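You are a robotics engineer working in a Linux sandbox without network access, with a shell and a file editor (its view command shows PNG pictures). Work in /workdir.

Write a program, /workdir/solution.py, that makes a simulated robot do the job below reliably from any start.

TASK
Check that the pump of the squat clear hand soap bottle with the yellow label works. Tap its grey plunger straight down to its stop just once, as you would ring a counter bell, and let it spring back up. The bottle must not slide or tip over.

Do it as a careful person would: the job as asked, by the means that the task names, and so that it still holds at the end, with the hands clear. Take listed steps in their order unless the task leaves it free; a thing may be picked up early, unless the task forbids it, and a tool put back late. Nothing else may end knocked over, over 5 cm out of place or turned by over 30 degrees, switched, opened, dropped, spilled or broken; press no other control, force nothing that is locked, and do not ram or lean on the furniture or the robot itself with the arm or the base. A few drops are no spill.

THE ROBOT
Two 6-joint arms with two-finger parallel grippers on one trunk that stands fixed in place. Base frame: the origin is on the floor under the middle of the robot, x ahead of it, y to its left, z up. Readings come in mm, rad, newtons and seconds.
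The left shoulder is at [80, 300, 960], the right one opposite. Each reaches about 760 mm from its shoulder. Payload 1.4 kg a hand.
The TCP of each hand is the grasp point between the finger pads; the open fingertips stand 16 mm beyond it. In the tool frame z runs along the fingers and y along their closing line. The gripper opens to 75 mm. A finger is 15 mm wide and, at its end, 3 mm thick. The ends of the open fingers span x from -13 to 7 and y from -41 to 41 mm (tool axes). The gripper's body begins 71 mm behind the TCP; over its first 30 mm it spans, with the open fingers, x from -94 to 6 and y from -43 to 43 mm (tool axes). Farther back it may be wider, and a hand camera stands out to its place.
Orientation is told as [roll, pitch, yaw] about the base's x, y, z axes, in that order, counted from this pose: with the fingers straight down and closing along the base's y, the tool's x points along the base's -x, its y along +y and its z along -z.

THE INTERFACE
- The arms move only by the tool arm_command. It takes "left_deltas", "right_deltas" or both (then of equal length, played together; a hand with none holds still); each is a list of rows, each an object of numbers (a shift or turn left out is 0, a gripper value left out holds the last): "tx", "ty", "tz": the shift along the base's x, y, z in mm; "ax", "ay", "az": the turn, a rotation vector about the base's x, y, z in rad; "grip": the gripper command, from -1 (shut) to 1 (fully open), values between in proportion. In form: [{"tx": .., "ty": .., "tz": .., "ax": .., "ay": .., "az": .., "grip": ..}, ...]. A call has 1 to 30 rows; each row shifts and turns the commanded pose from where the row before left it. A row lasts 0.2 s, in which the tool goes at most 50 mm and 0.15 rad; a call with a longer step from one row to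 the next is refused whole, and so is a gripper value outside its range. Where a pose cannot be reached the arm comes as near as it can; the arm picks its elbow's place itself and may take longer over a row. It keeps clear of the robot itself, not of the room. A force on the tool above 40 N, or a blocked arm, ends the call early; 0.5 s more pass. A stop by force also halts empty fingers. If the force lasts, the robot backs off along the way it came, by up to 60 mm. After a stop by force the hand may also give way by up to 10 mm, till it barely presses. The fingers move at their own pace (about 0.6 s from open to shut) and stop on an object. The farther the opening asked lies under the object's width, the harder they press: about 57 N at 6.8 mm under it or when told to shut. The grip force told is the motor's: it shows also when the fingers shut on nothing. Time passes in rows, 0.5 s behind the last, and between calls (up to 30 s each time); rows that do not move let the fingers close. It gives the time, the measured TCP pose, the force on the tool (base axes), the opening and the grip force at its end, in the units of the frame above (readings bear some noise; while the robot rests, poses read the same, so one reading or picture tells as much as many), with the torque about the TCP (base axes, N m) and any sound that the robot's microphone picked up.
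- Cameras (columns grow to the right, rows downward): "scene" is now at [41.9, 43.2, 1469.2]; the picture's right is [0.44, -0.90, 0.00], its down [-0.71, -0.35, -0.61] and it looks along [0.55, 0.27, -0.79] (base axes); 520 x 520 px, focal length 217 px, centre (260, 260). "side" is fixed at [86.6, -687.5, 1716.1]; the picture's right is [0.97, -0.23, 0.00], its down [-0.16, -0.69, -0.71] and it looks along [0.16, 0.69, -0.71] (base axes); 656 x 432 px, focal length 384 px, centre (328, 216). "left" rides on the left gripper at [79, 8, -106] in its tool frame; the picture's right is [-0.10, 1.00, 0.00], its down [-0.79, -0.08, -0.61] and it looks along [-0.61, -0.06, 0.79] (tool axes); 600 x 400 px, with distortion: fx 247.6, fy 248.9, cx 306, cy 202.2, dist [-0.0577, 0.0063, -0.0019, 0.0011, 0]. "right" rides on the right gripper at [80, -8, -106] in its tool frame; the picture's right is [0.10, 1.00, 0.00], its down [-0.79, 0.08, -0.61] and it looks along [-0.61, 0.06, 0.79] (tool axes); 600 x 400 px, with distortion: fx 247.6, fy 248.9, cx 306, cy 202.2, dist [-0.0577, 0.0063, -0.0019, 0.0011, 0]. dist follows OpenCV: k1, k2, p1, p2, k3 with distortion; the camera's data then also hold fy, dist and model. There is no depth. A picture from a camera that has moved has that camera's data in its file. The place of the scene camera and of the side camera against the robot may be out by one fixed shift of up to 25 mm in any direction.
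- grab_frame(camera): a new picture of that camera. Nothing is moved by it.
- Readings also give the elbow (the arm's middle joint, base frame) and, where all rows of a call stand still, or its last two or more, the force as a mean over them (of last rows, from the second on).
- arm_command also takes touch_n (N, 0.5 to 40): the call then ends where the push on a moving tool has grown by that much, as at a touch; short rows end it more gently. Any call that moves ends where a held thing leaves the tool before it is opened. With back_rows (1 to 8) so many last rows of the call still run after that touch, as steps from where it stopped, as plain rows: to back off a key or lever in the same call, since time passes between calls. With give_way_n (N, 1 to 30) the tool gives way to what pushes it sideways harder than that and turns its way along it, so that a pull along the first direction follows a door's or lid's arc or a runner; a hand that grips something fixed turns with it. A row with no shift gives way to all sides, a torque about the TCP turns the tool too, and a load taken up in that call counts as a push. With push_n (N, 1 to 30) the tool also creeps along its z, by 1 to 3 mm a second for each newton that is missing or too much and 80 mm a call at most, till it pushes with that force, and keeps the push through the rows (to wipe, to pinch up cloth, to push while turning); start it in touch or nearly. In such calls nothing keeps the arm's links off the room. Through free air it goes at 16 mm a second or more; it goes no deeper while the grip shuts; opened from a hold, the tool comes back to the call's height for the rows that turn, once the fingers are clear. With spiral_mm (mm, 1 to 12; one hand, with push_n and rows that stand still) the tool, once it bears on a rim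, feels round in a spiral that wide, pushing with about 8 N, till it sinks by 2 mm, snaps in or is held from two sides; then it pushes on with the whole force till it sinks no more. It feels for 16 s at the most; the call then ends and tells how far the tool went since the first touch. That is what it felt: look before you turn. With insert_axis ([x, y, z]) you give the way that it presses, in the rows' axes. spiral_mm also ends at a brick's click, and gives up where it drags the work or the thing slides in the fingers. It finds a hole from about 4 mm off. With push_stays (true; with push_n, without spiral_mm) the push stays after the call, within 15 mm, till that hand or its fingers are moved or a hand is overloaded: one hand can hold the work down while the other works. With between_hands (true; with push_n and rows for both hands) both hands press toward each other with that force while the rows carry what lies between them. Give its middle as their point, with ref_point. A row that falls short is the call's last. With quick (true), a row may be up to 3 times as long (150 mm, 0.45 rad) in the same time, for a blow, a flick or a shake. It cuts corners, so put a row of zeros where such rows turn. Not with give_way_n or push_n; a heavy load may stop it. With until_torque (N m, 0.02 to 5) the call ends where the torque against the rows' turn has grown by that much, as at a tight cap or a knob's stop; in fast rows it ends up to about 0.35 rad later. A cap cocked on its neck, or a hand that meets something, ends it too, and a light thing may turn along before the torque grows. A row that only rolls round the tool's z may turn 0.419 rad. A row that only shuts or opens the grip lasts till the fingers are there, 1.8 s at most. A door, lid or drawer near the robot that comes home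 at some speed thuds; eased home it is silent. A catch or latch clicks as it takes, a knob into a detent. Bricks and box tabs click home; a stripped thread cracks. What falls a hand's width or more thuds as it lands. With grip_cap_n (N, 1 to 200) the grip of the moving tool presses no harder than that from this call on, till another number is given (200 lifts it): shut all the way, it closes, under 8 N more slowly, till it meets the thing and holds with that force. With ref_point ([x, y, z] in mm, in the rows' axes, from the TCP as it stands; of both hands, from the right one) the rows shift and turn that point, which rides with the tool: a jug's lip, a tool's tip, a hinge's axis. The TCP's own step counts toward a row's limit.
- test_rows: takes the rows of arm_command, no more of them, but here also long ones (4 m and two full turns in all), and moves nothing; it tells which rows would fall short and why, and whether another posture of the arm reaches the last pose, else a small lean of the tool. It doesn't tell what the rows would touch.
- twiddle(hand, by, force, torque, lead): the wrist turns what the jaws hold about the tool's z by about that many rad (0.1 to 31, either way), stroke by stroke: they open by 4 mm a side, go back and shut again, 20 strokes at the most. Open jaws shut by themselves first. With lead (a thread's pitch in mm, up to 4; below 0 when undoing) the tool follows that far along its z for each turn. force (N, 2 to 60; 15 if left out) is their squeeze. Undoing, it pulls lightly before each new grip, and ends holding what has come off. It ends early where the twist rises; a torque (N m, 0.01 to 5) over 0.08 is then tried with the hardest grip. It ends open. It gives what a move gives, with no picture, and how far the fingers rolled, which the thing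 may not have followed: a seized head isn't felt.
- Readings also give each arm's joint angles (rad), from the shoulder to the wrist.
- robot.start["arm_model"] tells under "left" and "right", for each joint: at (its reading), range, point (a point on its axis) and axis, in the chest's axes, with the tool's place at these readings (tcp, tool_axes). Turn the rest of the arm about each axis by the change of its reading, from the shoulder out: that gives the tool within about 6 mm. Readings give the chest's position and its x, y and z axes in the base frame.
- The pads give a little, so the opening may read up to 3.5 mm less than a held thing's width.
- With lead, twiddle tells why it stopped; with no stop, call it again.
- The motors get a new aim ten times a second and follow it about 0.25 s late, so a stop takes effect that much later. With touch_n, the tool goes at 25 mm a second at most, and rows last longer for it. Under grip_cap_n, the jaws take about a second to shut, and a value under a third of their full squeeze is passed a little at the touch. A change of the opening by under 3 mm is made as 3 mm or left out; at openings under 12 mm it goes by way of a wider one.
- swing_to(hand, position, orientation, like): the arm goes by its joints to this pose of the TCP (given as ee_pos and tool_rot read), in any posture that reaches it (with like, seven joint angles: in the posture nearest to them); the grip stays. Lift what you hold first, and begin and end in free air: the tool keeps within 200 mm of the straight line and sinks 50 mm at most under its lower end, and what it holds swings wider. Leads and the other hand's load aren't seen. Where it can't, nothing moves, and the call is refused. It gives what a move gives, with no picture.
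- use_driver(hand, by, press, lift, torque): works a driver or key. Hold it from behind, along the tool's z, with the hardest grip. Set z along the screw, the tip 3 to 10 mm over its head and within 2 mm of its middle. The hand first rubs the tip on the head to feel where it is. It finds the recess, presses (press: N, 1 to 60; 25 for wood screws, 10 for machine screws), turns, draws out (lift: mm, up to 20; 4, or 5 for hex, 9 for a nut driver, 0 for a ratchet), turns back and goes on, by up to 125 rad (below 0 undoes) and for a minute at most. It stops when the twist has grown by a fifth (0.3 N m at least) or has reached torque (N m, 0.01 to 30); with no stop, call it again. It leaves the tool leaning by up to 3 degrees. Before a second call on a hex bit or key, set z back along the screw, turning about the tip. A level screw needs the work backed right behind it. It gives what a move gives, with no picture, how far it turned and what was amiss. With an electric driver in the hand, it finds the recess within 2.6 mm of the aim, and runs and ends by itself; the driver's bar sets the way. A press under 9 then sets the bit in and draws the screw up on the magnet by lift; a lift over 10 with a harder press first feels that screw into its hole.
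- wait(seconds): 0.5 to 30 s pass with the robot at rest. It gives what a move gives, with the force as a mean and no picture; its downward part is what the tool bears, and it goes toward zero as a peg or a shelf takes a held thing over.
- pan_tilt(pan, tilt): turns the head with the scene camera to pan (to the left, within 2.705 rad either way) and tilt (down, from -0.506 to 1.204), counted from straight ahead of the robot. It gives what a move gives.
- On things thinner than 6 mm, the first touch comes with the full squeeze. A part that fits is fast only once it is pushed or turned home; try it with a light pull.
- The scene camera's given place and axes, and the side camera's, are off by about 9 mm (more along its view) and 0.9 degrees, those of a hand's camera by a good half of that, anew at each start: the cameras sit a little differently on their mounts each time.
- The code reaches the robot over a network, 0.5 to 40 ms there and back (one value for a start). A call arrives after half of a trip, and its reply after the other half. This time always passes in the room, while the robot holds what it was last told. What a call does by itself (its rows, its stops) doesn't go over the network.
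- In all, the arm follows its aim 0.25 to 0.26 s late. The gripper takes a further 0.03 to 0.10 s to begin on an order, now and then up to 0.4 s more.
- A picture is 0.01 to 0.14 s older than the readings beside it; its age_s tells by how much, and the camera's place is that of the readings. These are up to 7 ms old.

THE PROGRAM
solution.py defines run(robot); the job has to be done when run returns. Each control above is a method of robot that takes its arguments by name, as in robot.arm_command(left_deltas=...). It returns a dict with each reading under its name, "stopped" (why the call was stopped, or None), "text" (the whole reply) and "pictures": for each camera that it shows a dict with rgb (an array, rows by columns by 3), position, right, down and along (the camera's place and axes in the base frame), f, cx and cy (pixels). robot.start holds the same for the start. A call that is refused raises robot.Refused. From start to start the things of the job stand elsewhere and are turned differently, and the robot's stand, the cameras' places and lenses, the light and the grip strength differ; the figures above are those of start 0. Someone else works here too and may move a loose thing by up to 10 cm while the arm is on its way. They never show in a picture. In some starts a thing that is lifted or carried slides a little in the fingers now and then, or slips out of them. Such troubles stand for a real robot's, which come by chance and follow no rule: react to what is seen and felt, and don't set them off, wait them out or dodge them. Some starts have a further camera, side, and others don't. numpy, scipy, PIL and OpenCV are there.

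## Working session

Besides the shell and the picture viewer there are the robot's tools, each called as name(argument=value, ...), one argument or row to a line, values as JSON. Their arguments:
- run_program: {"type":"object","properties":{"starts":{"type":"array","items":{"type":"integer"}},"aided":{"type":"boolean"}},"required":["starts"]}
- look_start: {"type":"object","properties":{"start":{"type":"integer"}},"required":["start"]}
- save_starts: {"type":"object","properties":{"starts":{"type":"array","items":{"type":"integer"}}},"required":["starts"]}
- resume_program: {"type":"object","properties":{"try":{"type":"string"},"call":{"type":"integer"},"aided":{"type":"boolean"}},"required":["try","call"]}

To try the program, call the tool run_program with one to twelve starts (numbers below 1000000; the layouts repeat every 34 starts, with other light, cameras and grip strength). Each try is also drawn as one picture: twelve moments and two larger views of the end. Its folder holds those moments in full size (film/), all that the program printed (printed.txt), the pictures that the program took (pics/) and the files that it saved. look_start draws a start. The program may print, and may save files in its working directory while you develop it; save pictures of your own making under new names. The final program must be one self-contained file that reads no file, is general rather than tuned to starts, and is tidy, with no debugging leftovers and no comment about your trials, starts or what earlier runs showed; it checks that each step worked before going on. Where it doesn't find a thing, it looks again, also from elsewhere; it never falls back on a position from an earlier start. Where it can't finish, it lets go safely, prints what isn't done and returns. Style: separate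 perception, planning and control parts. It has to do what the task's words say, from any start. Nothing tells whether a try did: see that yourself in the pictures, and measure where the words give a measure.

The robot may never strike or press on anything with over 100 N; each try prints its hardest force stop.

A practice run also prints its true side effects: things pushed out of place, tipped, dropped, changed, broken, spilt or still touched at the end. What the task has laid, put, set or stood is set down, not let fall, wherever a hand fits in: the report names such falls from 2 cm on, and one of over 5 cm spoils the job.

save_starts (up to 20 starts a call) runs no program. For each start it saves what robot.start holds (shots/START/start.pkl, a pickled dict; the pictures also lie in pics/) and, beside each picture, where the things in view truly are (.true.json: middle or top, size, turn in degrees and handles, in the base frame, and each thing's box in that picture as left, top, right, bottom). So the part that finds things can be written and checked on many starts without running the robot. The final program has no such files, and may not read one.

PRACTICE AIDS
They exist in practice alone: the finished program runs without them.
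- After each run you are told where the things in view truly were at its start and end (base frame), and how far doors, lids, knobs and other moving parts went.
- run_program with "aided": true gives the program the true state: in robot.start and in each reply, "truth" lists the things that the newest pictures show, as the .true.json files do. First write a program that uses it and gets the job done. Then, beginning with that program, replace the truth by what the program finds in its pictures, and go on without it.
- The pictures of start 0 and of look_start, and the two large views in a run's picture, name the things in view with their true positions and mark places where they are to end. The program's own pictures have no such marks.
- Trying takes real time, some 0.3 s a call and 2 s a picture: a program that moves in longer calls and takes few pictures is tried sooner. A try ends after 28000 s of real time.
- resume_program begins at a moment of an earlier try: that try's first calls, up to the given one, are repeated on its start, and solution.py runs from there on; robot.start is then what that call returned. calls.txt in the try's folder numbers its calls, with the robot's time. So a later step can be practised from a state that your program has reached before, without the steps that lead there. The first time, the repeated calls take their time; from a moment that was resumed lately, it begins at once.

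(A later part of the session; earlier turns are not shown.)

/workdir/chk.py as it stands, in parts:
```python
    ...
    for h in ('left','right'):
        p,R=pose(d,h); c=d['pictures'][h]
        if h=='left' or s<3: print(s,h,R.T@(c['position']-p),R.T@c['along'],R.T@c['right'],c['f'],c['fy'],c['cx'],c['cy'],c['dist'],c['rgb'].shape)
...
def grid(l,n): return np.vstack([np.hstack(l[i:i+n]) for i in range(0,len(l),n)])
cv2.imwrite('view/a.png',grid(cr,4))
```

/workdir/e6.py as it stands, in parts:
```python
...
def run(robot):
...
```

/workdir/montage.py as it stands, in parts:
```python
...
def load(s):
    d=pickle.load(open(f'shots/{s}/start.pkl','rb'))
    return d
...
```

run_program(
  starts=[0,1,2,3,4,5,6,7,8,9],
  aided=true,
)

```text
start 0: the program crashed; ended at 7 s after 10 calls; force stops 0; side effects: none; picture: runs/007_start0/film.png
truly, at the start (base frame, mm): grey hand soap pump middle [380.0, 193.0, 1074.0], slid to -0.0 (shut 0.0, open 12.0); hand soap bottle middle [378.0, 192.0, 980.0], turned 113.0 degrees; odds drawer middle [507.0, 174.0, 748.0], slid to 0.0 (shut 0.0, open 400.0); utensil drawer middle [507.0, -373.0, 748.0], slid to 0.0 (shut 0.0, open 400.0)
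truly, at the end (base frame, mm): grey hand soap pump middle [380.0, 193.0, 1074.0], slid to -0.0 (shut 0.0, open 12.0); hand soap bottle middle [378.0, 192.0, 980.0], turned 113.0 degrees; utensil drawer middle [507.0, -373.0, 748.0], slid to 0.0 (shut 0.0, open 400.0); odds drawer middle [507.0, 174.0, 748.0], slid to 0.0 (shut 0.0, open 400.0)
truly, parts that move: grey hand soap pump slides from 0 (shut) to 12 (open) mm: -0 at the start, -0 to -0 on the way, -0 at the end; odds drawer slides from 0 (shut) to 400 (open) mm: 0 at the start, 0 to 0 on the way, 0 at the end; utensil drawer slides from 0 (shut) to 400 (open) mm: 0 at the start, 0 to 0 on the way, 0 at the end
Traceback (most recent call last):
  File "solution.py", line 280, in run
    a.move_straight(hand_pose(top+CLEAR_HEIGHT*UP,hd,TAP_DIP))
    ~~~~~~~~~~~~~~~^^^^^^^^^^^^^^^^^^^^^^^^^^^^^^^^^^^^^^^^^^^
  File "solution.py", line 237, in move_straight
    self.follow(straight_path(self.aim, goal))
    ~~~~~~~~~~~^^^^^^^^^^^^^^^^^^^^^^^^^^^^^^^
  File "solution.py", line 234, in follow
    raise Unfinished(f"the {self.hand} arm was stopped on its way")
<run_path>.Unfinished: the left arm was stopped on its way

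start 1: the program crashed; ended at 15 s after 26 calls; force stops 0; side effects: none; picture: runs/007_start1/film.png
truly, at the start (base frame, mm): grey hand soap pump middle [500.0, 87.0, 1074.0], slid to -0.0 (shut 0.0, open 12.0); hand soap bottle middle [499.0, 85.0, 980.0], turned 165.0 degrees; odds drawer middle [507.0, 174.0, 748.0], slid to 0.0 (shut 0.0, open 400.0); utensil drawer middle [507.0, -373.0, 748.0], slid to 0.0 (shut 0.0, open 400.0)
truly, at the end (base frame, mm): grey hand soap pump middle [500.0, 87.0, 1074.0], slid to -0.0 (shut 0.0, open 12.0); hand soap bottle middle [499.0, 85.0, 980.0], turned 165.0 degrees; odds drawer middle [507.0, 174.0, 748.0], slid to 0.0 (shut 0.0, open 400.0); utensil drawer middle [507.0, -373.0, 748.0], slid to 0.0 (shut 0.0, open 400.0)
truly, parts that move: grey hand soap pump slides from 0 (shut) to 12 (open) mm: -0 at the start, -0 to 12 on the way, -0 at the end; odds drawer slides from 0 (shut) to 400 (open) mm: 0 at the start, 0 to 0 on the way, 0 at the end; utensil drawer slides from 0 (shut) to 400 (open) mm: 0 at the start, 0 to 0 on the way, 0 at the end
left hd 28.0 q [ 46.5  15.   97.8 -12.1 163.9  10.5] miss [ 0.5 -0.2 17.3] aim-pose [-0.9  0.8  2. ] dt 3.9 [[499.0, 85.0, 1084.0]]
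Traceback (most recent call last):
  File "solution.py", line 292, in run
    print('lag',a.chain.lag_per_newton(q)*1000,len(down),ok,ok2,'tip',p1-top,'F',r1[a.hand+'_ft_force'],thing(r1,'pump')['now'],thing(r1,'pump')['handles'],'->',thing(r2,'pump')['handles'],'t',r['clock'],r1['clock'],r2['clock'])
                                                                                                                                                                                                 ~^^^^^^^^^
KeyError: 'clock'

start 2: the program crashed; ended at 13 s after 20 calls; force stops 0; side effects: none; picture: runs/007_start2/film.png
truly, at the start (base frame, mm): grey hand soap pump middle [498.0, -20.0, 1074.0], slid to -0.0 (shut 0.0, open 12.0); hand soap bottle middle [499.0, -18.0, 980.0], turned -37.0 degrees; utensil drawer middle [657.0, -323.0, 748.0], slid to 0.0 (shut 0.0, open 400.0); odds drawer middle [657.0, 224.0, 748.0], slid to 0.0 (shut 0.0, open 400.0)
truly, at the end (base frame, mm): grey hand soap pump middle [498.0, -20.0, 1074.0], slid to -0.0 (shut 0.0, open 12.0); hand soap bottle middle [499.0, -18.0, 980.0], turned -37.0 degrees; odds drawer middle [657.0, 224.0, 748.0], slid to 0.0 (shut 0.0, open 400.0)
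truly, parts that move: grey hand soap pump slides from 0 (shut) to 12 (open) mm: -0 at the start, -0 to 12 on the way, -0 at the end; utensil drawer slides from 0 (shut) to 400 (open) mm: 0 at the start, 0 to 0 on the way, 0 at the end; odds drawer slides from 0 (shut) to 400 (open) mm: 0 at the start, 0 to 0 on the way, 0 at the end
right hd -21.0 q [ 51.6  22.   89.2 -11.3 162.6  10.2] miss [ 0.8  0.8 15.4] aim-pose [-0.6  1.5 -6.3] dt 1.6 [[499.0, -18.0, 1084.0]]
Traceback (most recent call last):
  File "solution.py", line 292, in run
    print('lag',a.chain.lag_per_newton(q)*1000,len(down),ok,ok2,'tip',p1-top,'F',r1[a.hand+'_ft_force'],thing(r1,'pump')['now'],thing(r1,'pump')['handles'],'->',thing(r2,'pump')['handles'],'t',r['clock'],r1['clock'],r2['clock'])
                                                                                                                                                                                                 ~^^^^^^^^^
KeyError: 'clock'

start 3: the program crashed; ended at 13 s after 20 calls; force stops 0; side effects: none; picture: runs/007_start3/film.png
truly, at the start (base frame, mm): grey hand soap pump middle [531.0, 35.0, 1074.0], slid to -0.0 (shut 0.0, open 12.0); hand soap bottle middle [532.0, 37.0, 980.0], turned -20.0 degrees; odds drawer middle [507.0, 174.0, 748.0], slid to 0.0 (shut 0.0, open 400.0); utensil drawer middle [507.0, -373.0, 748.0], slid to 0.0 (shut 0.0, open 400.0)
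truly, at the end (base frame, mm): grey hand soap pump middle [531.0, 35.0, 1074.0], slid to -0.0 (shut 0.0, open 12.0); hand soap bottle middle [532.0, 37.0, 980.0], turned -20.0 degrees; odds drawer middle [507.0, 174.0, 748.0], slid to 0.0 (shut 0.0, open 400.0); utensil drawer middle [507.0, -373.0, 748.0], slid to 0.0 (shut 0.0, open 400.0)
truly, parts that move: grey hand soap pump slides from 0 (shut) to 12 (open) mm: -0 at the start, -0 to 12 on the way, -0 at the end; odds drawer slides from 0 (shut) to 400 (open) mm: 0 at the start, 0 to 0 on the way, 0 at the end; utensil drawer slides from 0 (shut) to 400 (open) mm: 0 at the start, 0 to 0 on the way, 0 at the end
left hd 28.0 q [ 47.6  27.7  80.8  -7.7 165.1  11.2] miss [ 0.   0.6 15.1] aim-pose [-0.7 -2.5 -7.5] dt 1.5 [[532.0, 37.0, 1084.0]]
Traceback (most recent call last):
  File "solution.py", line 292, in run
    print('lag',a.chain.lag_per_newton(q)*1000,len(down),ok,ok2,'tip',p1-top,'F',r1[a.hand+'_ft_force'],thing(r1,'pump')['now'],thing(r1,'pump')['handles'],'->',thing(r2,'pump')['handles'],'t',r['clock'],r1['clock'],r2['clock'])
                                                                                                                                                                                                 ~^^^^^^^^^
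KeyError: 'clock'

start 4: the program crashed; ended at 13 s after 20 calls; force stops 0; side effects: none; picture: runs/007_start4/film.png
truly, at the start (base frame, mm): grey hand soap pump middle [513.0, 28.0, 1074.0], slid to -0.0 (shut 0.0, open 12.0); hand soap bottle middle [511.0, 27.0, 980.0], turned 109.0 degrees; utensil drawer middle [607.0, -373.0, 748.0], slid to 0.0 (shut 0.0, open 400.0); odds drawer middle [607.0, 174.0, 748.0], slid to 0.0 (shut 0.0, open 400.0)
truly, at the end (base frame, mm): grey hand soap pump middle [513.0, 28.0, 1074.0], slid to -0.0 (shut 0.0, open 12.0); hand soap bottle middle [511.0, 27.0, 980.0], turned 109.0 degrees; utensil drawer middle [607.0, -373.0, 748.0], slid to 0.0 (shut 0.0, open 400.0); odds drawer middle [607.0, 174.0, 748.0], slid to 0.0 (shut 0.0, open 400.0)
truly, parts that move: grey hand soap pump slides from 0 (shut) to 12 (open) mm: -0 at the start, -0 to 12 on the way, -0 at the end; utensil drawer slides from 0 (shut) to 400 (open) mm: 0 at the start, 0 to 0 on the way, 0 at the end; odds drawer slides from 0 (shut) to 400 (open) mm: 0 at the start, 0 to 0 on the way, 0 at the end
left hd 23.0 q [ 50.   22.9  87.8 -10.7 162.5  10.4] miss [-0.3 -0.8 15.2] aim-pose [ 0.7 -0.6 -7.7] dt 1.5 [[511.0, 27.0, 1084.0]]
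Traceback (most recent call last):
  File "solution.py", line 292, in run
    print('lag',a.chain.lag_per_newton(q)*1000,len(down),ok,ok2,'tip',p1-top,'F',r1[a.hand+'_ft_force'],thing(r1,'pump')['now'],thing(r1,'pump')['handles'],'->',thing(r2,'pump')['handles'],'t',r['clock'],r1['clock'],r2['clock'])
                                                                                                                                                                                                 ~^^^^^^^^^
KeyError: 'clock'

start 5: the program crashed; ended at 12 s after 20 calls; force stops 0; side effects: none; picture: runs/007_start5/film.png
truly, at the start (base frame, mm): grey hand soap pump middle [516.0, -136.0, 1074.0], slid to -0.0 (shut 0.0, open 12.0); hand soap bottle middle [514.0, -136.0, 980.0], turned 98.0 degrees; utensil drawer middle [557.0, -373.0, 748.0], slid to 0.0 (shut 0.0, open 400.0); odds drawer middle [557.0, 174.0, 748.0], slid to 0.0 (shut 0.0, open 400.0)
truly, at the end (base frame, mm): grey hand soap pump middle [516.0, -136.0, 1074.0], slid to -0.0 (shut 0.0, open 12.0); hand soap bottle middle [514.0, -136.0, 980.0], turned 98.0 degrees; odds drawer middle [557.0, 174.0, 748.0], slid to 0.0 (shut 0.0, open 400.0); utensil drawer middle [557.0, -373.0, 748.0], slid to 0.0 (shut 0.0, open 400.0); dish rack middle [755.0, -474.0, 1012.0], turned -90.0 degrees
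truly, parts that move: grey hand soap pump slides from 0 (shut) to 12 (open) mm: -0 at the start, -0 to 12 on the way, -0 at the end; utensil drawer slides from 0 (shut) to 400 (open) mm: 0 at the start, 0 to 0 on the way, 0 at the end; odds drawer slides from 0 (shut) to 400 (open) mm: 0 at the start, 0 to 0 on the way, 0 at the end
right hd -34.0 q [ 40.7  13.8 100.  -13.4 164.4  10.8] miss [ 0.2  0.9 15.3] aim-pose [ 0.5  0.3 -5.9] dt 1.5 [[514.0, -136.0, 1084.0]]
Traceback (most recent call last):
  File "solution.py", line 292, in run
    print('lag',a.chain.lag_per_newton(q)*1000,len(down),ok,ok2,'tip',p1-top,'F',r1[a.hand+'_ft_force'],thing(r1,'pump')['now'],thing(r1,'pump')['handles'],'->',thing(r2,'pump')['handles'],'t',r['clock'],r1['clock'],r2['clock'])
                                                                                                                                                                                                 ~^^^^^^^^^
KeyError: 'clock'

start 6: the program crashed; ended at 15 s after 24 calls; force stops 0; side effects: none; picture: runs/007_start6/film.png
truly, at the start (base frame, mm): grey hand soap pump middle [643.0, 19.0, 1074.0], slid to -0.0 (shut 0.0, open 12.0); hand soap bottle middle [645.0, 20.0, 980.0], turned -76.0 degrees; odds drawer middle [507.0, 174.0, 748.0], slid to 0.0 (shut 0.0, open 400.0); utensil drawer middle [507.0, -373.0, 748.0], slid to 0.0 (shut 0.0, open 400.0)
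truly, at the end (base frame, mm): grey hand soap pump middle [643.0, 19.0, 1074.0], slid to -0.0 (shut 0.0, open 12.0); hand soap bottle middle [645.0, 20.0, 980.0], turned -76.0 degrees; utensil drawer middle [507.0, -373.0, 748.0], slid to 0.0 (shut 0.0, open 400.0); odds drawer middle [507.0, 174.0, 748.0], slid to 0.0 (shut 0.0, open 400.0)
truly, parts that move: grey hand soap pump slides from 0 (shut) to 12 (open) mm: -0 at the start, -0 to 0.9 on the way, -0 at the end; odds drawer slides from 0 (shut) to 400 (open) mm: 0 at the start, 0 to 0 on the way, 0 at the end; utensil drawer slides from 0 (shut) to 400 (open) mm: 0 at the start, 0 to 0 on the way, 0 at the end
left hd 22.0 q [ 39.5  50.2  44.6   1.8 151.5   5.7] miss [-0.2 -0.2 14.9] aim-pose [-0.9  0.8  9.4] dt 3.0 [[645.0, 20.0, 1084.0]]
Traceback (most recent call last):
  File "solution.py", line 292, in run
    print('lag',a.chain.lag_per_newton(q)*1000,len(down),ok,ok2,'tip',p1-top,'F',r1[a.hand+'_ft_force'],thing(r1,'pump')['now'],thing(r1,'pump')['handles'],'->',thing(r2,'pump')['handles'],'t',r['clock'],r1['clock'],r2['clock'])
                                                                                                                                                                                                 ~^^^^^^^^^
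KeyError: 'clock'

start 7: the program crashed; ended at 16 s after 28 calls; force stops 0; side effects: none; picture: runs/007_start7/film.png
truly, at the start (base frame, mm): grey hand soap pump middle [594.0, 47.0, 1074.0], slid to -0.0 (shut 0.0, open 12.0); hand soap bottle middle [596.0, 47.0, 980.0], turned -101.0 degrees; odds drawer middle [507.0, 174.0, 748.0], slid to 0.0 (shut 0.0, open 400.0); utensil drawer middle [507.0, -373.0, 748.0], slid to 0.0 (shut 0.0, open 400.0)
truly, at the end (base frame, mm): grey hand soap pump middle [593.0, 47.0, 1074.0], slid to -0.0 (shut 0.0, open 12.0); hand soap bottle middle [596.0, 47.0, 980.0], turned -101.0 degrees; odds drawer middle [507.0, 174.0, 748.0], slid to 0.0 (shut 0.0, open 400.0); utensil drawer middle [507.0, -373.0, 748.0], slid to 0.0 (shut 0.0, open 400.0)
truly, parts that move: grey hand soap pump slides from 0 (shut) to 12 (open) mm: -0 at the start, -0 to 12 on the way, -0 at the end; odds drawer slides from 0 (shut) to 400 (open) mm: 0 at the start, 0 to 0 on the way, 0 at the end; utensil drawer slides from 0 (shut) to 400 (open) mm: 0 at the start, 0 to 0 on the way, 0 at the end
left hd 32.0 q [ 42.   41.1  58.9   0.7 163.4  10.5] miss [-0.  -0.5 16.9] aim-pose [-1.5 -0.8  2.4] dt 4.6 [[596.0, 47.0, 1084.0]]
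Traceback (most recent call last):
  File "solution.py", line 292, in run
    print('lag',a.chain.lag_per_newton(q)*1000,len(down),ok,ok2,'tip',p1-top,'F',r1[a.hand+'_ft_force'],thing(r1,'pump')['now'],thing(r1,'pump')['handles'],'->',thing(r2,'pump')['handles'],'t',r['clock'],r1['clock'],r2['clock'])
                                                                                                                                                                                                 ~^^^^^^^^^
KeyError: 'clock'

start 8: the program crashed; ended at 14 s after 20 calls; force stops 0; side effects: none; picture: runs/007_start8/film.png
truly, at the start (base frame, mm): grey hand soap pump middle [464.0, -98.0, 1074.0], slid to -0.0 (shut 0.0, open 12.0); hand soap bottle middle [465.0, -96.0, 980.0], turned -16.0 degrees; odds drawer middle [507.0, 174.0, 748.0], slid to 0.0 (shut 0.0, open 400.0); utensil drawer middle [507.0, -373.0, 748.0], slid to 0.0 (shut 0.0, open 400.0)
truly, at the end (base frame, mm): grey hand soap pump middle [464.0, -98.0, 1074.0], slid to -0.0 (shut 0.0, open 12.0); hand soap bottle middle [465.0, -96.0, 980.0], turned -16.0 degrees; odds drawer middle [507.0, 174.0, 748.0], slid to 0.0 (shut 0.0, open 400.0)
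truly, parts that move: grey hand soap pump slides from 0 (shut) to 12 (open) mm: -0 at the start, -0 to -0 on the way, -0 at the end; odds drawer slides from 0 (shut) to 400 (open) mm: 0 at the start, 0 to 0 on the way, 0 at the end; utensil drawer slides from 0 (shut) to 400 (open) mm: 0 at the start, 0 to 0 on the way, 0 at the end
right hd -24.0 q [ 48.6   6.  109.5 -15.9 162.3   9.7] miss [ 0.5  0.2 15.3] aim-pose [-0.7  1.4 -4.3] dt 1.5 [[465.0, -96.0, 1084.0]]
Traceback (most recent call last):
  File "solution.py", line 292, in run
    print('lag',a.chain.lag_per_newton(q)*1000,len(down),ok,ok2,'tip',p1-top,'F',r1[a.hand+'_ft_force'],thing(r1,'pump')['now'],thing(r1,'pump')['handles'],'->',thing(r2,'pump')['handles'],'t',r['clock'],r1['clock'],r2['clock'])
                                                                                                                                                                                                 ~^^^^^^^^^
KeyError: 'clock'

start 9: the program crashed; ended at 11 s after 20 calls; force stops 0; side effects: none; picture: runs/007_start9/film.png
truly, at the start (base frame, mm): grey hand soap pump middle [542.0, -162.0, 1074.0], slid to -0.0 (shut 0.0, open 12.0); hand soap bottle middle [541.0, -160.0, 980.0], turned 19.0 degrees; utensil drawer middle [557.0, -373.0, 748.0], slid to 0.0 (shut 0.0, open 400.0); odds drawer middle [557.0, 174.0, 748.0], slid to 0.0 (shut 0.0, open 400.0)
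truly, at the end (base frame, mm): grey hand soap pump middle [542.0, -162.0, 1074.0], slid to -0.0 (shut 0.0, open 12.0); hand soap bottle middle [541.0, -160.0, 980.0], turned 19.0 degrees; odds drawer middle [557.0, 174.0, 748.0], slid to 0.0 (shut 0.0, open 400.0); utensil drawer middle [557.0, -373.0, 748.0], slid to 0.0 (shut 0.0, open 400.0); dish rack middle [755.0, -474.0, 1012.0], turned -90.0 degrees; dish rack drip tray middle [755.0, -474.0, 918.0], turned -90.0 degrees
truly, parts that move: grey hand soap pump slides from 0 (shut) to 12 (open) mm: -0 at the start, -0 to 12 on the way, -0 at the end; utensil drawer slides from 0 (shut) to 400 (open) mm: 0 at the start, 0 to 0 on the way, 0 at the end; odds drawer slides from 0 (shut) to 400 (open) mm: 0 at the start, 0 to 0 on the way, 0 at the end
right hd -38.0 q [ 36.1  17.5  95.1 -11.5 163.6  11.4] miss [-0.3 -0.1 14. ] aim-pose [ 1.3  0.5 -5.5] dt 1.4 [[541.0, -160.0, 1084.0]]
Traceback (most recent call last):
  File "solution.py", line 292, in run
    print('lag',a.chain.lag_per_newton(q)*1000,len(down),ok,ok2,'tip',p1-top,'F',r1[a.hand+'_ft_force'],thing(r1,'pump')['now'],thing(r1,'pump')['handles'],'->',thing(r2,'pump')['handles'],'t',r['clock'],r1['clock'],r2['clock'])
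                                                                                                                                                                                                 ~^^^^^^^^^
KeyError: 'clock'
```

```bash
cd /workdir; ls runs/007_start0 runs/007_start0/pics | tr '\n' ' '; cat > showlog.py <<'E'
import pickle,sys,cv2,numpy as np
def tile(run,tags,crop=None):
    st,log=pickle.load(open(run+'/log.pkl','rb')); out=[]
    for t in tags:
        e=[x for x in log if x[0]==t]
        im=e[-1][2]['pictures'][e[-1][1]]['rgb'][:,:,::-1].copy() if e else np.zeros((400,600,3),np.uint8)
        if crop: im=im[crop[1]:crop[3],crop[0]:crop[2]].copy()
        cv2.putText(im,run.split('/')[-1][4:]+' '+t,(5,im.shape[0]-8),0,0.5,(0,255,255),1); out.append(im)
    return np.hstack(out)
if __name__=='__main__':
    tags=sys.argv[1].split(',')
    cv2.imwrite('view/a.png',np.vstack([tile(r,tags,(150,0,450,300)) for r in sys.argv[2:]]))
E
python3 showlog.py look,clear,hover,bottom,after runs/007_start{0,6,8,7}; cat runs/007_start0/calls.txt
```

```text
runs/007_start0: calls.txt film film.png log.pkl pics printed.txt solution.py  runs/007_start0/pics: 000_left.json 000_left.png 000_right.json 000_right.png 000_scene.json 000_scene.png 000_side.json 000_side.png 003_left.json 003_left.png 006_left.json 006_left.png 009_left.json 009_left.png 1 0.1 s test_rows
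2 2.6 s arm_command
3 2.6 s grab_frame
4 2.6 s test_rows
5 3.8 s arm_command
6 3.8 s grab_frame
7 5.1 s arm_command
8 5.1 s grab_frame
9 5.2 s test_rows
10 6.8 s arm_command
```

View /workdir/view/a.png

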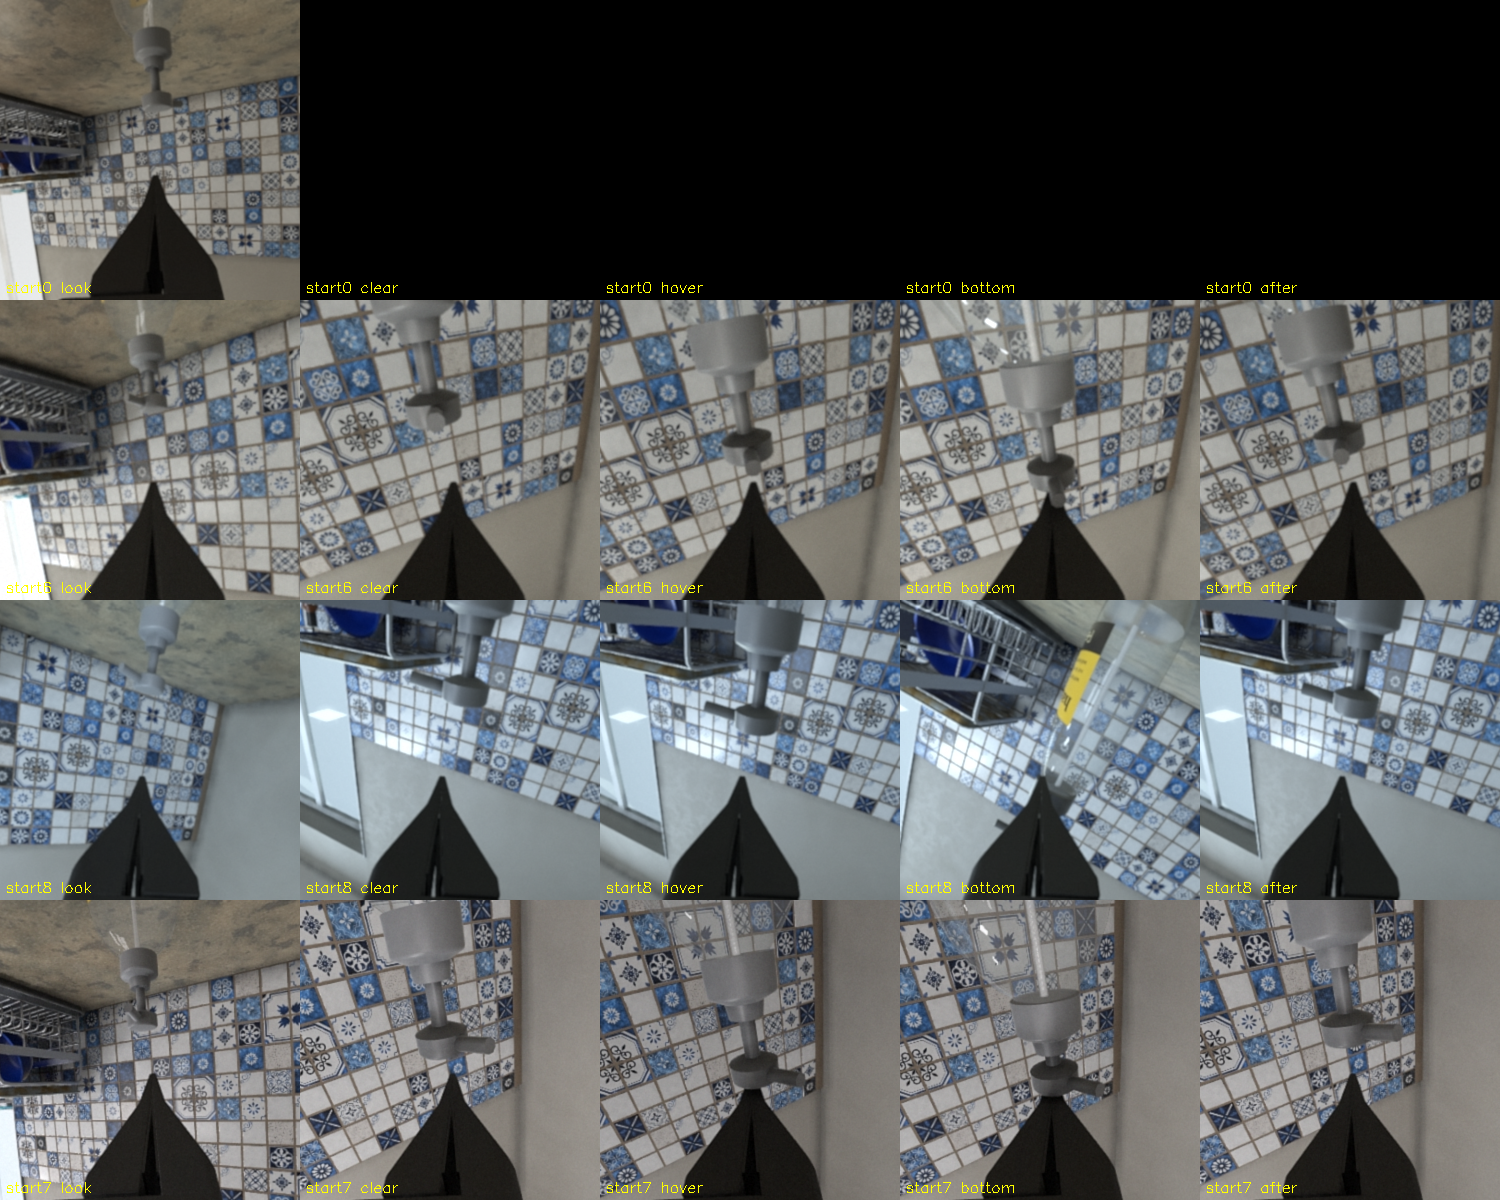

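```bash
cd /workdir; cat p_head.py p_plan.py
```

```text
"""Tap the plunger of the hand soap bottle once, straight down to its stop."""
from collections import namedtuple

import cv2
import numpy as np
from scipy import ndimage
from scipy.optimize import least_squares
from scipy.spatial.transform import Rotation

UP = np.array([0.0, 0.0, 1.0])
FINGERTIP = np.array([7.0, 0.0, 14.0])

Pose = namedtuple("Pose", "position axes")


class Unfinished(Exception):
    """A step did not work, so the job cannot go on."""


def unit(vector):
    return vector / np.linalg.norm(vector, axis=-1, keepdims=True)


def turn(rotation_vector):
    return Rotation.from_rotvec(rotation_vector).as_matrix()


def difference(a, b):
    """The shift and the rotation vector that lead from pose a to pose b."""
    return b.position - a.position, Rotation.from_matrix(b.axes @ a.axes.T).as_rotvec()


def tool_axes(roll, pitch, yaw):
    return Rotation.from_euler("xyz", [roll, pitch, yaw]).as_matrix() @ np.diag([-1.0, 1.0, -1.0])


def fingertip(pose):
    return pose.position + pose.axes @ FINGERTIP


# ---------------------------------------------------------------- planning

JOINT_STIFFNESS = np.array([80.0, 80.0, 80.0, 10.0, 10.0, 10.0])   # N m / rad
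TAP_DIP, LOOK_DIP = np.radians(3.0), np.radians(30.0)
STROKE = 12.0
TAP_FORCE = 15.0
MOST_JOINT_LAG = 0.225
MOST_ELBOW_SWING = 75.0
LOOK_BACK, LOOK_HEIGHT, LOOK_REACH = 60.0, 55.0, (260.0, 560.0)
HOVER_HEIGHT, CLEAR_HEIGHT = 10.0, 30.0


class Chain:
    """The kinematics of one arm, in the base frame."""

    def __init__(self, start, hand):
        model = start["arm_model"][hand]
        chest, origin = np.array(start["chest axes"]).T, np.array(start["chest position"])
        joints = [i for i, axis in enumerate(model["axis"]) if np.any(axis)]
        self.home = np.array(model["at"])[joints]
        self.low, self.high = np.array(model["range"])[joints].T
        self.points = np.array(model["point"])[joints] @ chest.T + origin
        self.axes = unit(np.array(model["axis"])[joints] @ chest.T)
        tool = Rotation.from_matrix(np.array(model["tool_axes"]).T).as_matrix()
        self.tool = Pose(chest @ model["tcp"] + origin, chest @ tool)
        self.span = np.linalg.norm(np.diff(self.points[1:4], axis=0), axis=1).sum()
        self.outward = np.sign(self.points[0][1])

    def distance(self, point):
        return np.linalg.norm((point - self.points[0])[:2])

    def bearing(self, point):
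        return np.arctan2(*(point - self.points[0])[1::-1])

    def frames(self, angles):
        """The tool's pose, and a point on each joint's axis and that axis."""
        rotation, shift, points, axes = np.eye(3), np.zeros(3), [], []
        for point, axis, change in zip(self.points, self.axes, angles - self.home):
            points.append(rotation @ point + shift)
            axes.append(rotation @ axis)
            step = turn(axis * change)
            shift = shift + rotation @ (point - step @ point)
            rotation = rotation @ step
        pose = Pose(rotation @ self.tool.position + shift, rotation @ self.tool.axes)
        return pose, np.array(points), np.array(axes)

    def pose(self, angles):
        return self.frames(angles)[0]

    def solve(self, goal, angles):
        """Joint angles near the given ones that reach the goal, or None."""
        lever = 300.0
        for _ in range(80):
            pose, points, axes = self.frames(angles)
            shift, rotation = difference(pose, goal)
            error = np.r_[shift, lever * rotation]
            if np.linalg.norm(error) < 0.05:
                return angles
            jacobian = np.c_[np.cross(axes, pose.position - points), lever * axes].T
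            step = np.linalg.solve(jacobian.T @ jacobian + 25.0 * np.eye(6), jacobian.T @ error)
            angles = np.clip(angles + step * min(1.0, 0.3 / np.abs(step).max()), self.low, self.high)
        return None

    def is_easy(self, angles):
        """Whether the posture keeps off the joints' ends and off full stretch, with the elbow tucked in."""
        if angles is None:
            return False
        points = self.frames(angles)[1]
        room = np.minimum(angles - self.low, self.high - angles).min()
        stretch = np.linalg.norm(points[3] - points[1]) / self.span
        elbow_swing = self.outward * (points[2][1] - points[0][1])
        return room > 0.22 and stretch < 0.98 and elbow_swing < MOST_ELBOW_SWING

    def lag_per_newton(self, angles):
        """How far each joint's aim has to lead for the fingertip to push straight down."""
        pose, points, axes = self.frames(angles)
        return -np.cross(axes, fingertip(pose) - points) @ UP / 1000.0 / JOINT_STIFFNESS


def hand_pose(tip, heading, dip):
    """The pose with the fingertip at the given place and the fingers dipping below the level."""
    axes = tool_axes(0.0, dip - np.pi / 2, heading)
    return Pose(tip - axes @ FINGERTIP, axes)


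def raised_pose(chain, top):
    """Over the hand's starting place, with all of the hand higher than the bottle."""
    tip = np.r_[chain.tool.position[:2], top[2] + LOOK_HEIGHT]
    return hand_pose(tip, chain.bearing(tip), LOOK_DIP)


def look_pose(chain, top, aside=0.0):
    """Short of the bottle and higher than it, with the pump in the hand camera's view."""
    reach = np.clip(chain.distance(top) - LOOK_BACK, *LOOK_REACH)
    heading = chain.bearing(top) + aside
    tip = chain.points[0][:2] + reach * np.array([np.cos(heading), np.sin(heading)])
    return hand_pose(np.r_[tip, top[2] + LOOK_HEIGHT], heading, LOOK_DIP)


def choose_hand(chains, top):
    return min(chains, key=lambda hand: chains[hand].distance(top))


def choose_heading(chain, top, angles):
    """The fingers' heading for the tap, or None if the plunger is out of reach.

    The wrist is bent sideways as far as the reach allows, since that shortens the lever
    on its soft pitch joint. The forearm lies on the side of the robot's middle.
    """
    for bend in np.radians(np.arange(60, -1, -3)):
        heading = chain.bearing(top) + chain.outward * bend
        poses = [hand_pose(top + height * UP, heading, TAP_DIP) for height in (CLEAR_HEIGHT, -STROKE)]
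        if all(chain.is_easy(chain.solve(pose, angles)) for pose in poses):
            return heading
    return None


def step_count(shift, rotation):
    return max(1, int(np.ceil(max(np.linalg.norm(shift) / 35.0, np.linalg.norm(rotation) / 0.11))))


def straight_path(start, goal):
    shift, rotation = difference(start, goal)
    count = step_count(shift, rotation)
    return [Pose(start.position + shift * part, turn(rotation * part) @ start.axes)
            for part in np.arange(1, count + 1) / count]


def joint_path(chain, start, goal):
    """Poses on the way between two postures, each joint turning evenly."""
    corners = [chain.pose(angles) for angles in np.linspace(start, goal, 9)]
    longest = np.max([np.linalg.norm(difference(a, b), axis=1) for a, b in zip(corners, corners[1:])], axis=0)
    return [chain.pose(angles) for angles in np.linspace(start, goal, step_count(*(8 * longest)) + 1)[1:]]


def tap_paths(chain, angles, gap):
    """The aims for the blow and for the way back, from a hover that is gap above the plunger."""
    hover = chain.pose(angles)
    bottom = chain.solve(Pose(hover.position - (gap + STROKE) * UP, hover.axes), angles)
    clear = chain.solve(Pose(hover.position + (CLEAR_HEIGHT - gap) * UP, hover.axes), angles)
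    if bottom is None or clear is None:
        raise Unfinished("the stroke is out of the arm's reach")
    lag = chain.lag_per_newton(bottom)
    pressed = bottom + TAP_FORCE * lag
    down = [(angles + pressed) / 2, pressed]
    most_force = MOST_JOINT_LAG / np.abs(lag).max()
    if most_force < TAP_FORCE:
        down.append(bottom + most_force * lag)
    up = [(down[-1] + clear) / 2, clear]
    return [chain.pose(aim) for aim in down], [chain.pose(aim) for aim in up]
```

```bash
cd /workdir; cat p_ctrl.py e6.py; cat showlog.py; ls; ls runs | tail -30
```

```text
# ----------------------------------------------------------------- control

class Arm:
    """Moves one arm and keeps track of its commanded pose, which the rows count from."""

    def __init__(self, robot, hand):
        self.robot, self.hand = robot, hand
        self.chain = Chain(robot.start, hand)
        self.reading = robot.start
        self.aim = self.pose

    @property
    def pose(self):
        return Pose(np.array(self.reading[self.hand + "_ee_pos"], float),
                    tool_axes(*self.reading[self.hand + "_tool_rot"]))

    @property
    def angles(self):
        return np.array(self.reading[self.hand + "_joint angles"])[[0, 1, 3, 4, 5, 6]]

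    def rows(self, path, start=None):
        steps = zip([start or self.aim] + path, path)
        return [dict(zip(("tx", "ty", "tz", "ax", "ay", "az"), np.r_[difference(a, b)].tolist())) for a, b in steps]

    def reaches(self, path):
        reply = self.robot.test_rows(**{self.hand + "_deltas": self.rows(path)})
        return "every row is in reach" in reply["text"]

    def send(self, rows, end, **options):
        """Runs the rows and tells whether they all ran as given."""
        self.reading = self.robot.arm_command(**{self.hand + "_deltas": rows}, **options)
        worked = not self.reading["stopped"] and "out of reach" not in self.reading["text"]
        self.aim = end if worked else self.pose
        return worked

    def follow(self, path):
        for first in range(0, len(path), 30):
            part = path[first:first + 30]
            if not self.reaches(part):
                raise Unfinished(f"the {self.hand} arm cannot reach its way")
            if not self.send(self.rows(part), part[-1]):
                raise Unfinished(f"the {self.hand} arm was stopped on its way")

    def move_straight(self, goal):
        self.follow(straight_path(self.aim, goal))

    def move_by_joints(self, goal):
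        start = self.chain.solve(self.aim, self.angles)
        end = None if start is None else self.chain.solve(goal, start)
        if end is None:
            raise Unfinished(f"the {self.hand} arm has no posture for its goal")
        self.follow(joint_path(self.chain, start, end))

    def place_tip(self, goal, tolerance=np.array([1.0, 1.0, 2.5])):
        """Nudges the aim until the fingertip, held back by the joints' friction, reads as at the goal."""
        for i in range(8):
            miss = goal - fingertip(self.pose)
            if np.all(np.abs(miss) < tolerance):
                return
            self.move_straight(Pose(self.aim.position + miss, self.aim.axes))

    def shut_fingers(self):
        self.send([{"grip": -1.0}], self.aim)
        if self.reading[self.hand + "_opening"] > 3.0:
            raise Unfinished("the fingers did not shut")

import pickle
def thing(r,n): return [t for t in r['truth'] if n in t['name']][0]
def run(robot):
    np.set_printoptions(suppress=True,precision=1,linewidth=200)
    st=robot.start; log=[]
    top=np.array(thing(st,'pump')['handles'][0])
    arms={h:Arm(robot,h) for h in('left','right')}
    a=arms[choose_hand({h:x.chain for h,x in arms.items()},top)]
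    def snap(tag,cam=None):
        r=robot.grab_frame(camera=cam or a.hand); log.append((tag,a.hand,r,a.reading)); pickle.dump((st,log),open('log.pkl','wb')); return r
    a.move_straight(raised_pose(a.chain,top))
    snap('travel'); 
    top=np.array(thing(a.reading,'pump')['handles'][0])
    a.move_by_joints(look_pose(a.chain,top))
    snap('open')
    a.shut_fingers()
    snap('look')
    t2=np.array(thing(a.reading,'pump')['handles'][0])
    if np.abs(t2-top).max()>2:
        print('MOVED',top,t2); top=t2;  a.move_by_joints(look_pose(a.chain,top)); snap('look')
    hd=choose_heading(a.chain,top,a.angles)
    a.move_straight(hand_pose(top+CLEAR_HEIGHT*UP,hd,TAP_DIP))
    snap('clear')
    t0=a.reading['clock']
    a.place_tip(top+16*UP)
    r=snap('hover')
    print(a.hand,'hd',np.degrees(hd).round(),'q',a.angles*57.3,'miss',fingertip(a.pose)-top,'aim-pose',a.aim.position-a.pose.position,'dt',round(a.reading['clock']-t0,1),thing(r,'pump')['handles'])
    q=a.chain.solve(a.pose,a.angles)
    down,up=tap_paths(a.chain,q,12)
    ok=a.send(a.rows(down),down[-1],quick=True); r1=a.reading; p1=fingertip(a.pose)
    snap('bottom')
    ok2=a.send(a.rows(up),up[-1],quick=True); r2=a.reading
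    snap('after')
    print('lag',a.chain.lag_per_newton(q)*1000,len(down),ok,ok2,'tip',p1-top,'F',r1[a.hand+'_ft_force'],thing(r1,'pump')['now'],thing(r1,'pump')['handles'],'->',thing(r2,'pump')['handles'],'t',r['clock'],r1['clock'],r2['clock'])
    a.move_straight(look_pose(a.chain,top))
    snap('back')
import pickle,sys,cv2,numpy as np
def tile(run,tags,crop=None):
    st,log=pickle.load(open(run+'/log.pkl','rb')); out=[]
    for t in tags:
        e=[x for x in log if x[0]==t]
        im=e[-1][2]['pictures'][e[-1][1]]['rgb'][:,:,::-1].copy() if e else np.zeros((400,600,3),np.uint8)
        if crop: im=im[crop[1]:crop[3],crop[0]:crop[2]].copy()
        cv2.putText(im,run.split('/')[-1][4:]+' '+t,(5,im.shape[0]-8),0,0.5,(0,255,255),1); out.append(im)
    return np.hstack(out)
if __name__=='__main__':
    tags=sys.argv[1].split(',')
    cv2.imwrite('view/a.png',np.vstack([tile(r,tags,(150,0,450,300)) for r in sys.argv[2:]]))
chk.py
common.py
e1.py
e2.py
e3.py
e4.py
e5.py
e6.py
mont.py
montage.py
p_ctrl.py
p_head.py
p_plan.py
pics
plancheck.py
runs
shots
showlog.py
solution.py
start0
view
002_start1
003_start1
004_start1
005_start1
006_start1
006_start6
007_start0
007_start1
007_start2
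007_start3
007_start4
007_start5
007_start6
007_start7
007_start8
007_start9
```

```bash
cd /workdir; ls runs/007_start0 runs/007_start1; cat runs/007_start0/calls.txt | cut -c1-400; cat runs/007_start0/printed.txt; cat plancheck.py
```

```text
runs/007_start0:
calls.txt
film
film.png
log.pkl
pics
printed.txt
solution.py

runs/007_start1:
calls.txt
film
film.png
log.pkl
pics
printed.txt
solution.py
1 0.1 s test_rows
2 2.6 s arm_command
3 2.6 s grab_frame
4 2.6 s test_rows
5 3.8 s arm_command
6 3.8 s grab_frame
7 5.1 s arm_command
8 5.1 s grab_frame
9 5.2 s test_rows
10 6.8 s arm_command
Traceback (most recent call last):
  File "solution.py", line 280, in run
    a.move_straight(hand_pose(top+CLEAR_HEIGHT*UP,hd,TAP_DIP))
    ~~~~~~~~~~~~~~~^^^^^^^^^^^^^^^^^^^^^^^^^^^^^^^^^^^^^^^^^^^
  File "solution.py", line 237, in move_straight
    self.follow(straight_path(self.aim, goal))
    ~~~~~~~~~~~^^^^^^^^^^^^^^^^^^^^^^^^^^^^^^^
  File "solution.py", line 234, in follow
    raise Unfinished(f"the {self.hand} arm was stopped on its way")
<run_path>.Unfinished: the left arm was stopped on its way
import pickle,json,numpy as np
from solution import *
np.set_printoptions(suppress=True,precision=0,linewidth=200)
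def chk(st,top):
    ch={h:Chain(st,h) for h in('left','right')}; h=choose_hand(ch,top); c=ch[h]
    seed=c.solve(raised_pose(c,top),c.home); lp=look_pose(c,top); ql=c.solve(lp,seed); hd=choose_heading(c,top,ql)
    if hd is None: print(top,h,'NONE'); return
    ab=hand_pose(top+CLEAR_HEIGHT*UP,hd,TAP_DIP)
    path=joint_path(c,seed,ql)+straight_path(lp,ab); q=seed; el=[]
    for p in path:
        q=c.solve(p,q)
        if q is None: print('path fails'); return
        el.append(c.outward*c.frames(q)[1][2][1])
    q=c.solve(hand_pose(top,hd,TAP_DIP),q)
    print(top,h,round(c.distance(top)),round(np.degrees(hd)),np.degrees(q),c.lag_per_newton(q)*1000,'elbow',round(max(el)))
for s in range(20):
    st=pickle.load(open(f'shots/{s}/start.pkl','rb')); t=json.load(open(f'shots/{s}/pics/000_scene.true.json'))
    chk(st,np.array([x for x in t['things'] if 'pump' in x['name']][0]['handles'][0]))
for x,y in [(340,0),(340,100),(340,200),(340,290),(400,300),(500,380),(600,300),(700,0),(745,0),(720,100),(750,200),(400,-200)]: chk(st,np.array([x,y,1084.]))
```

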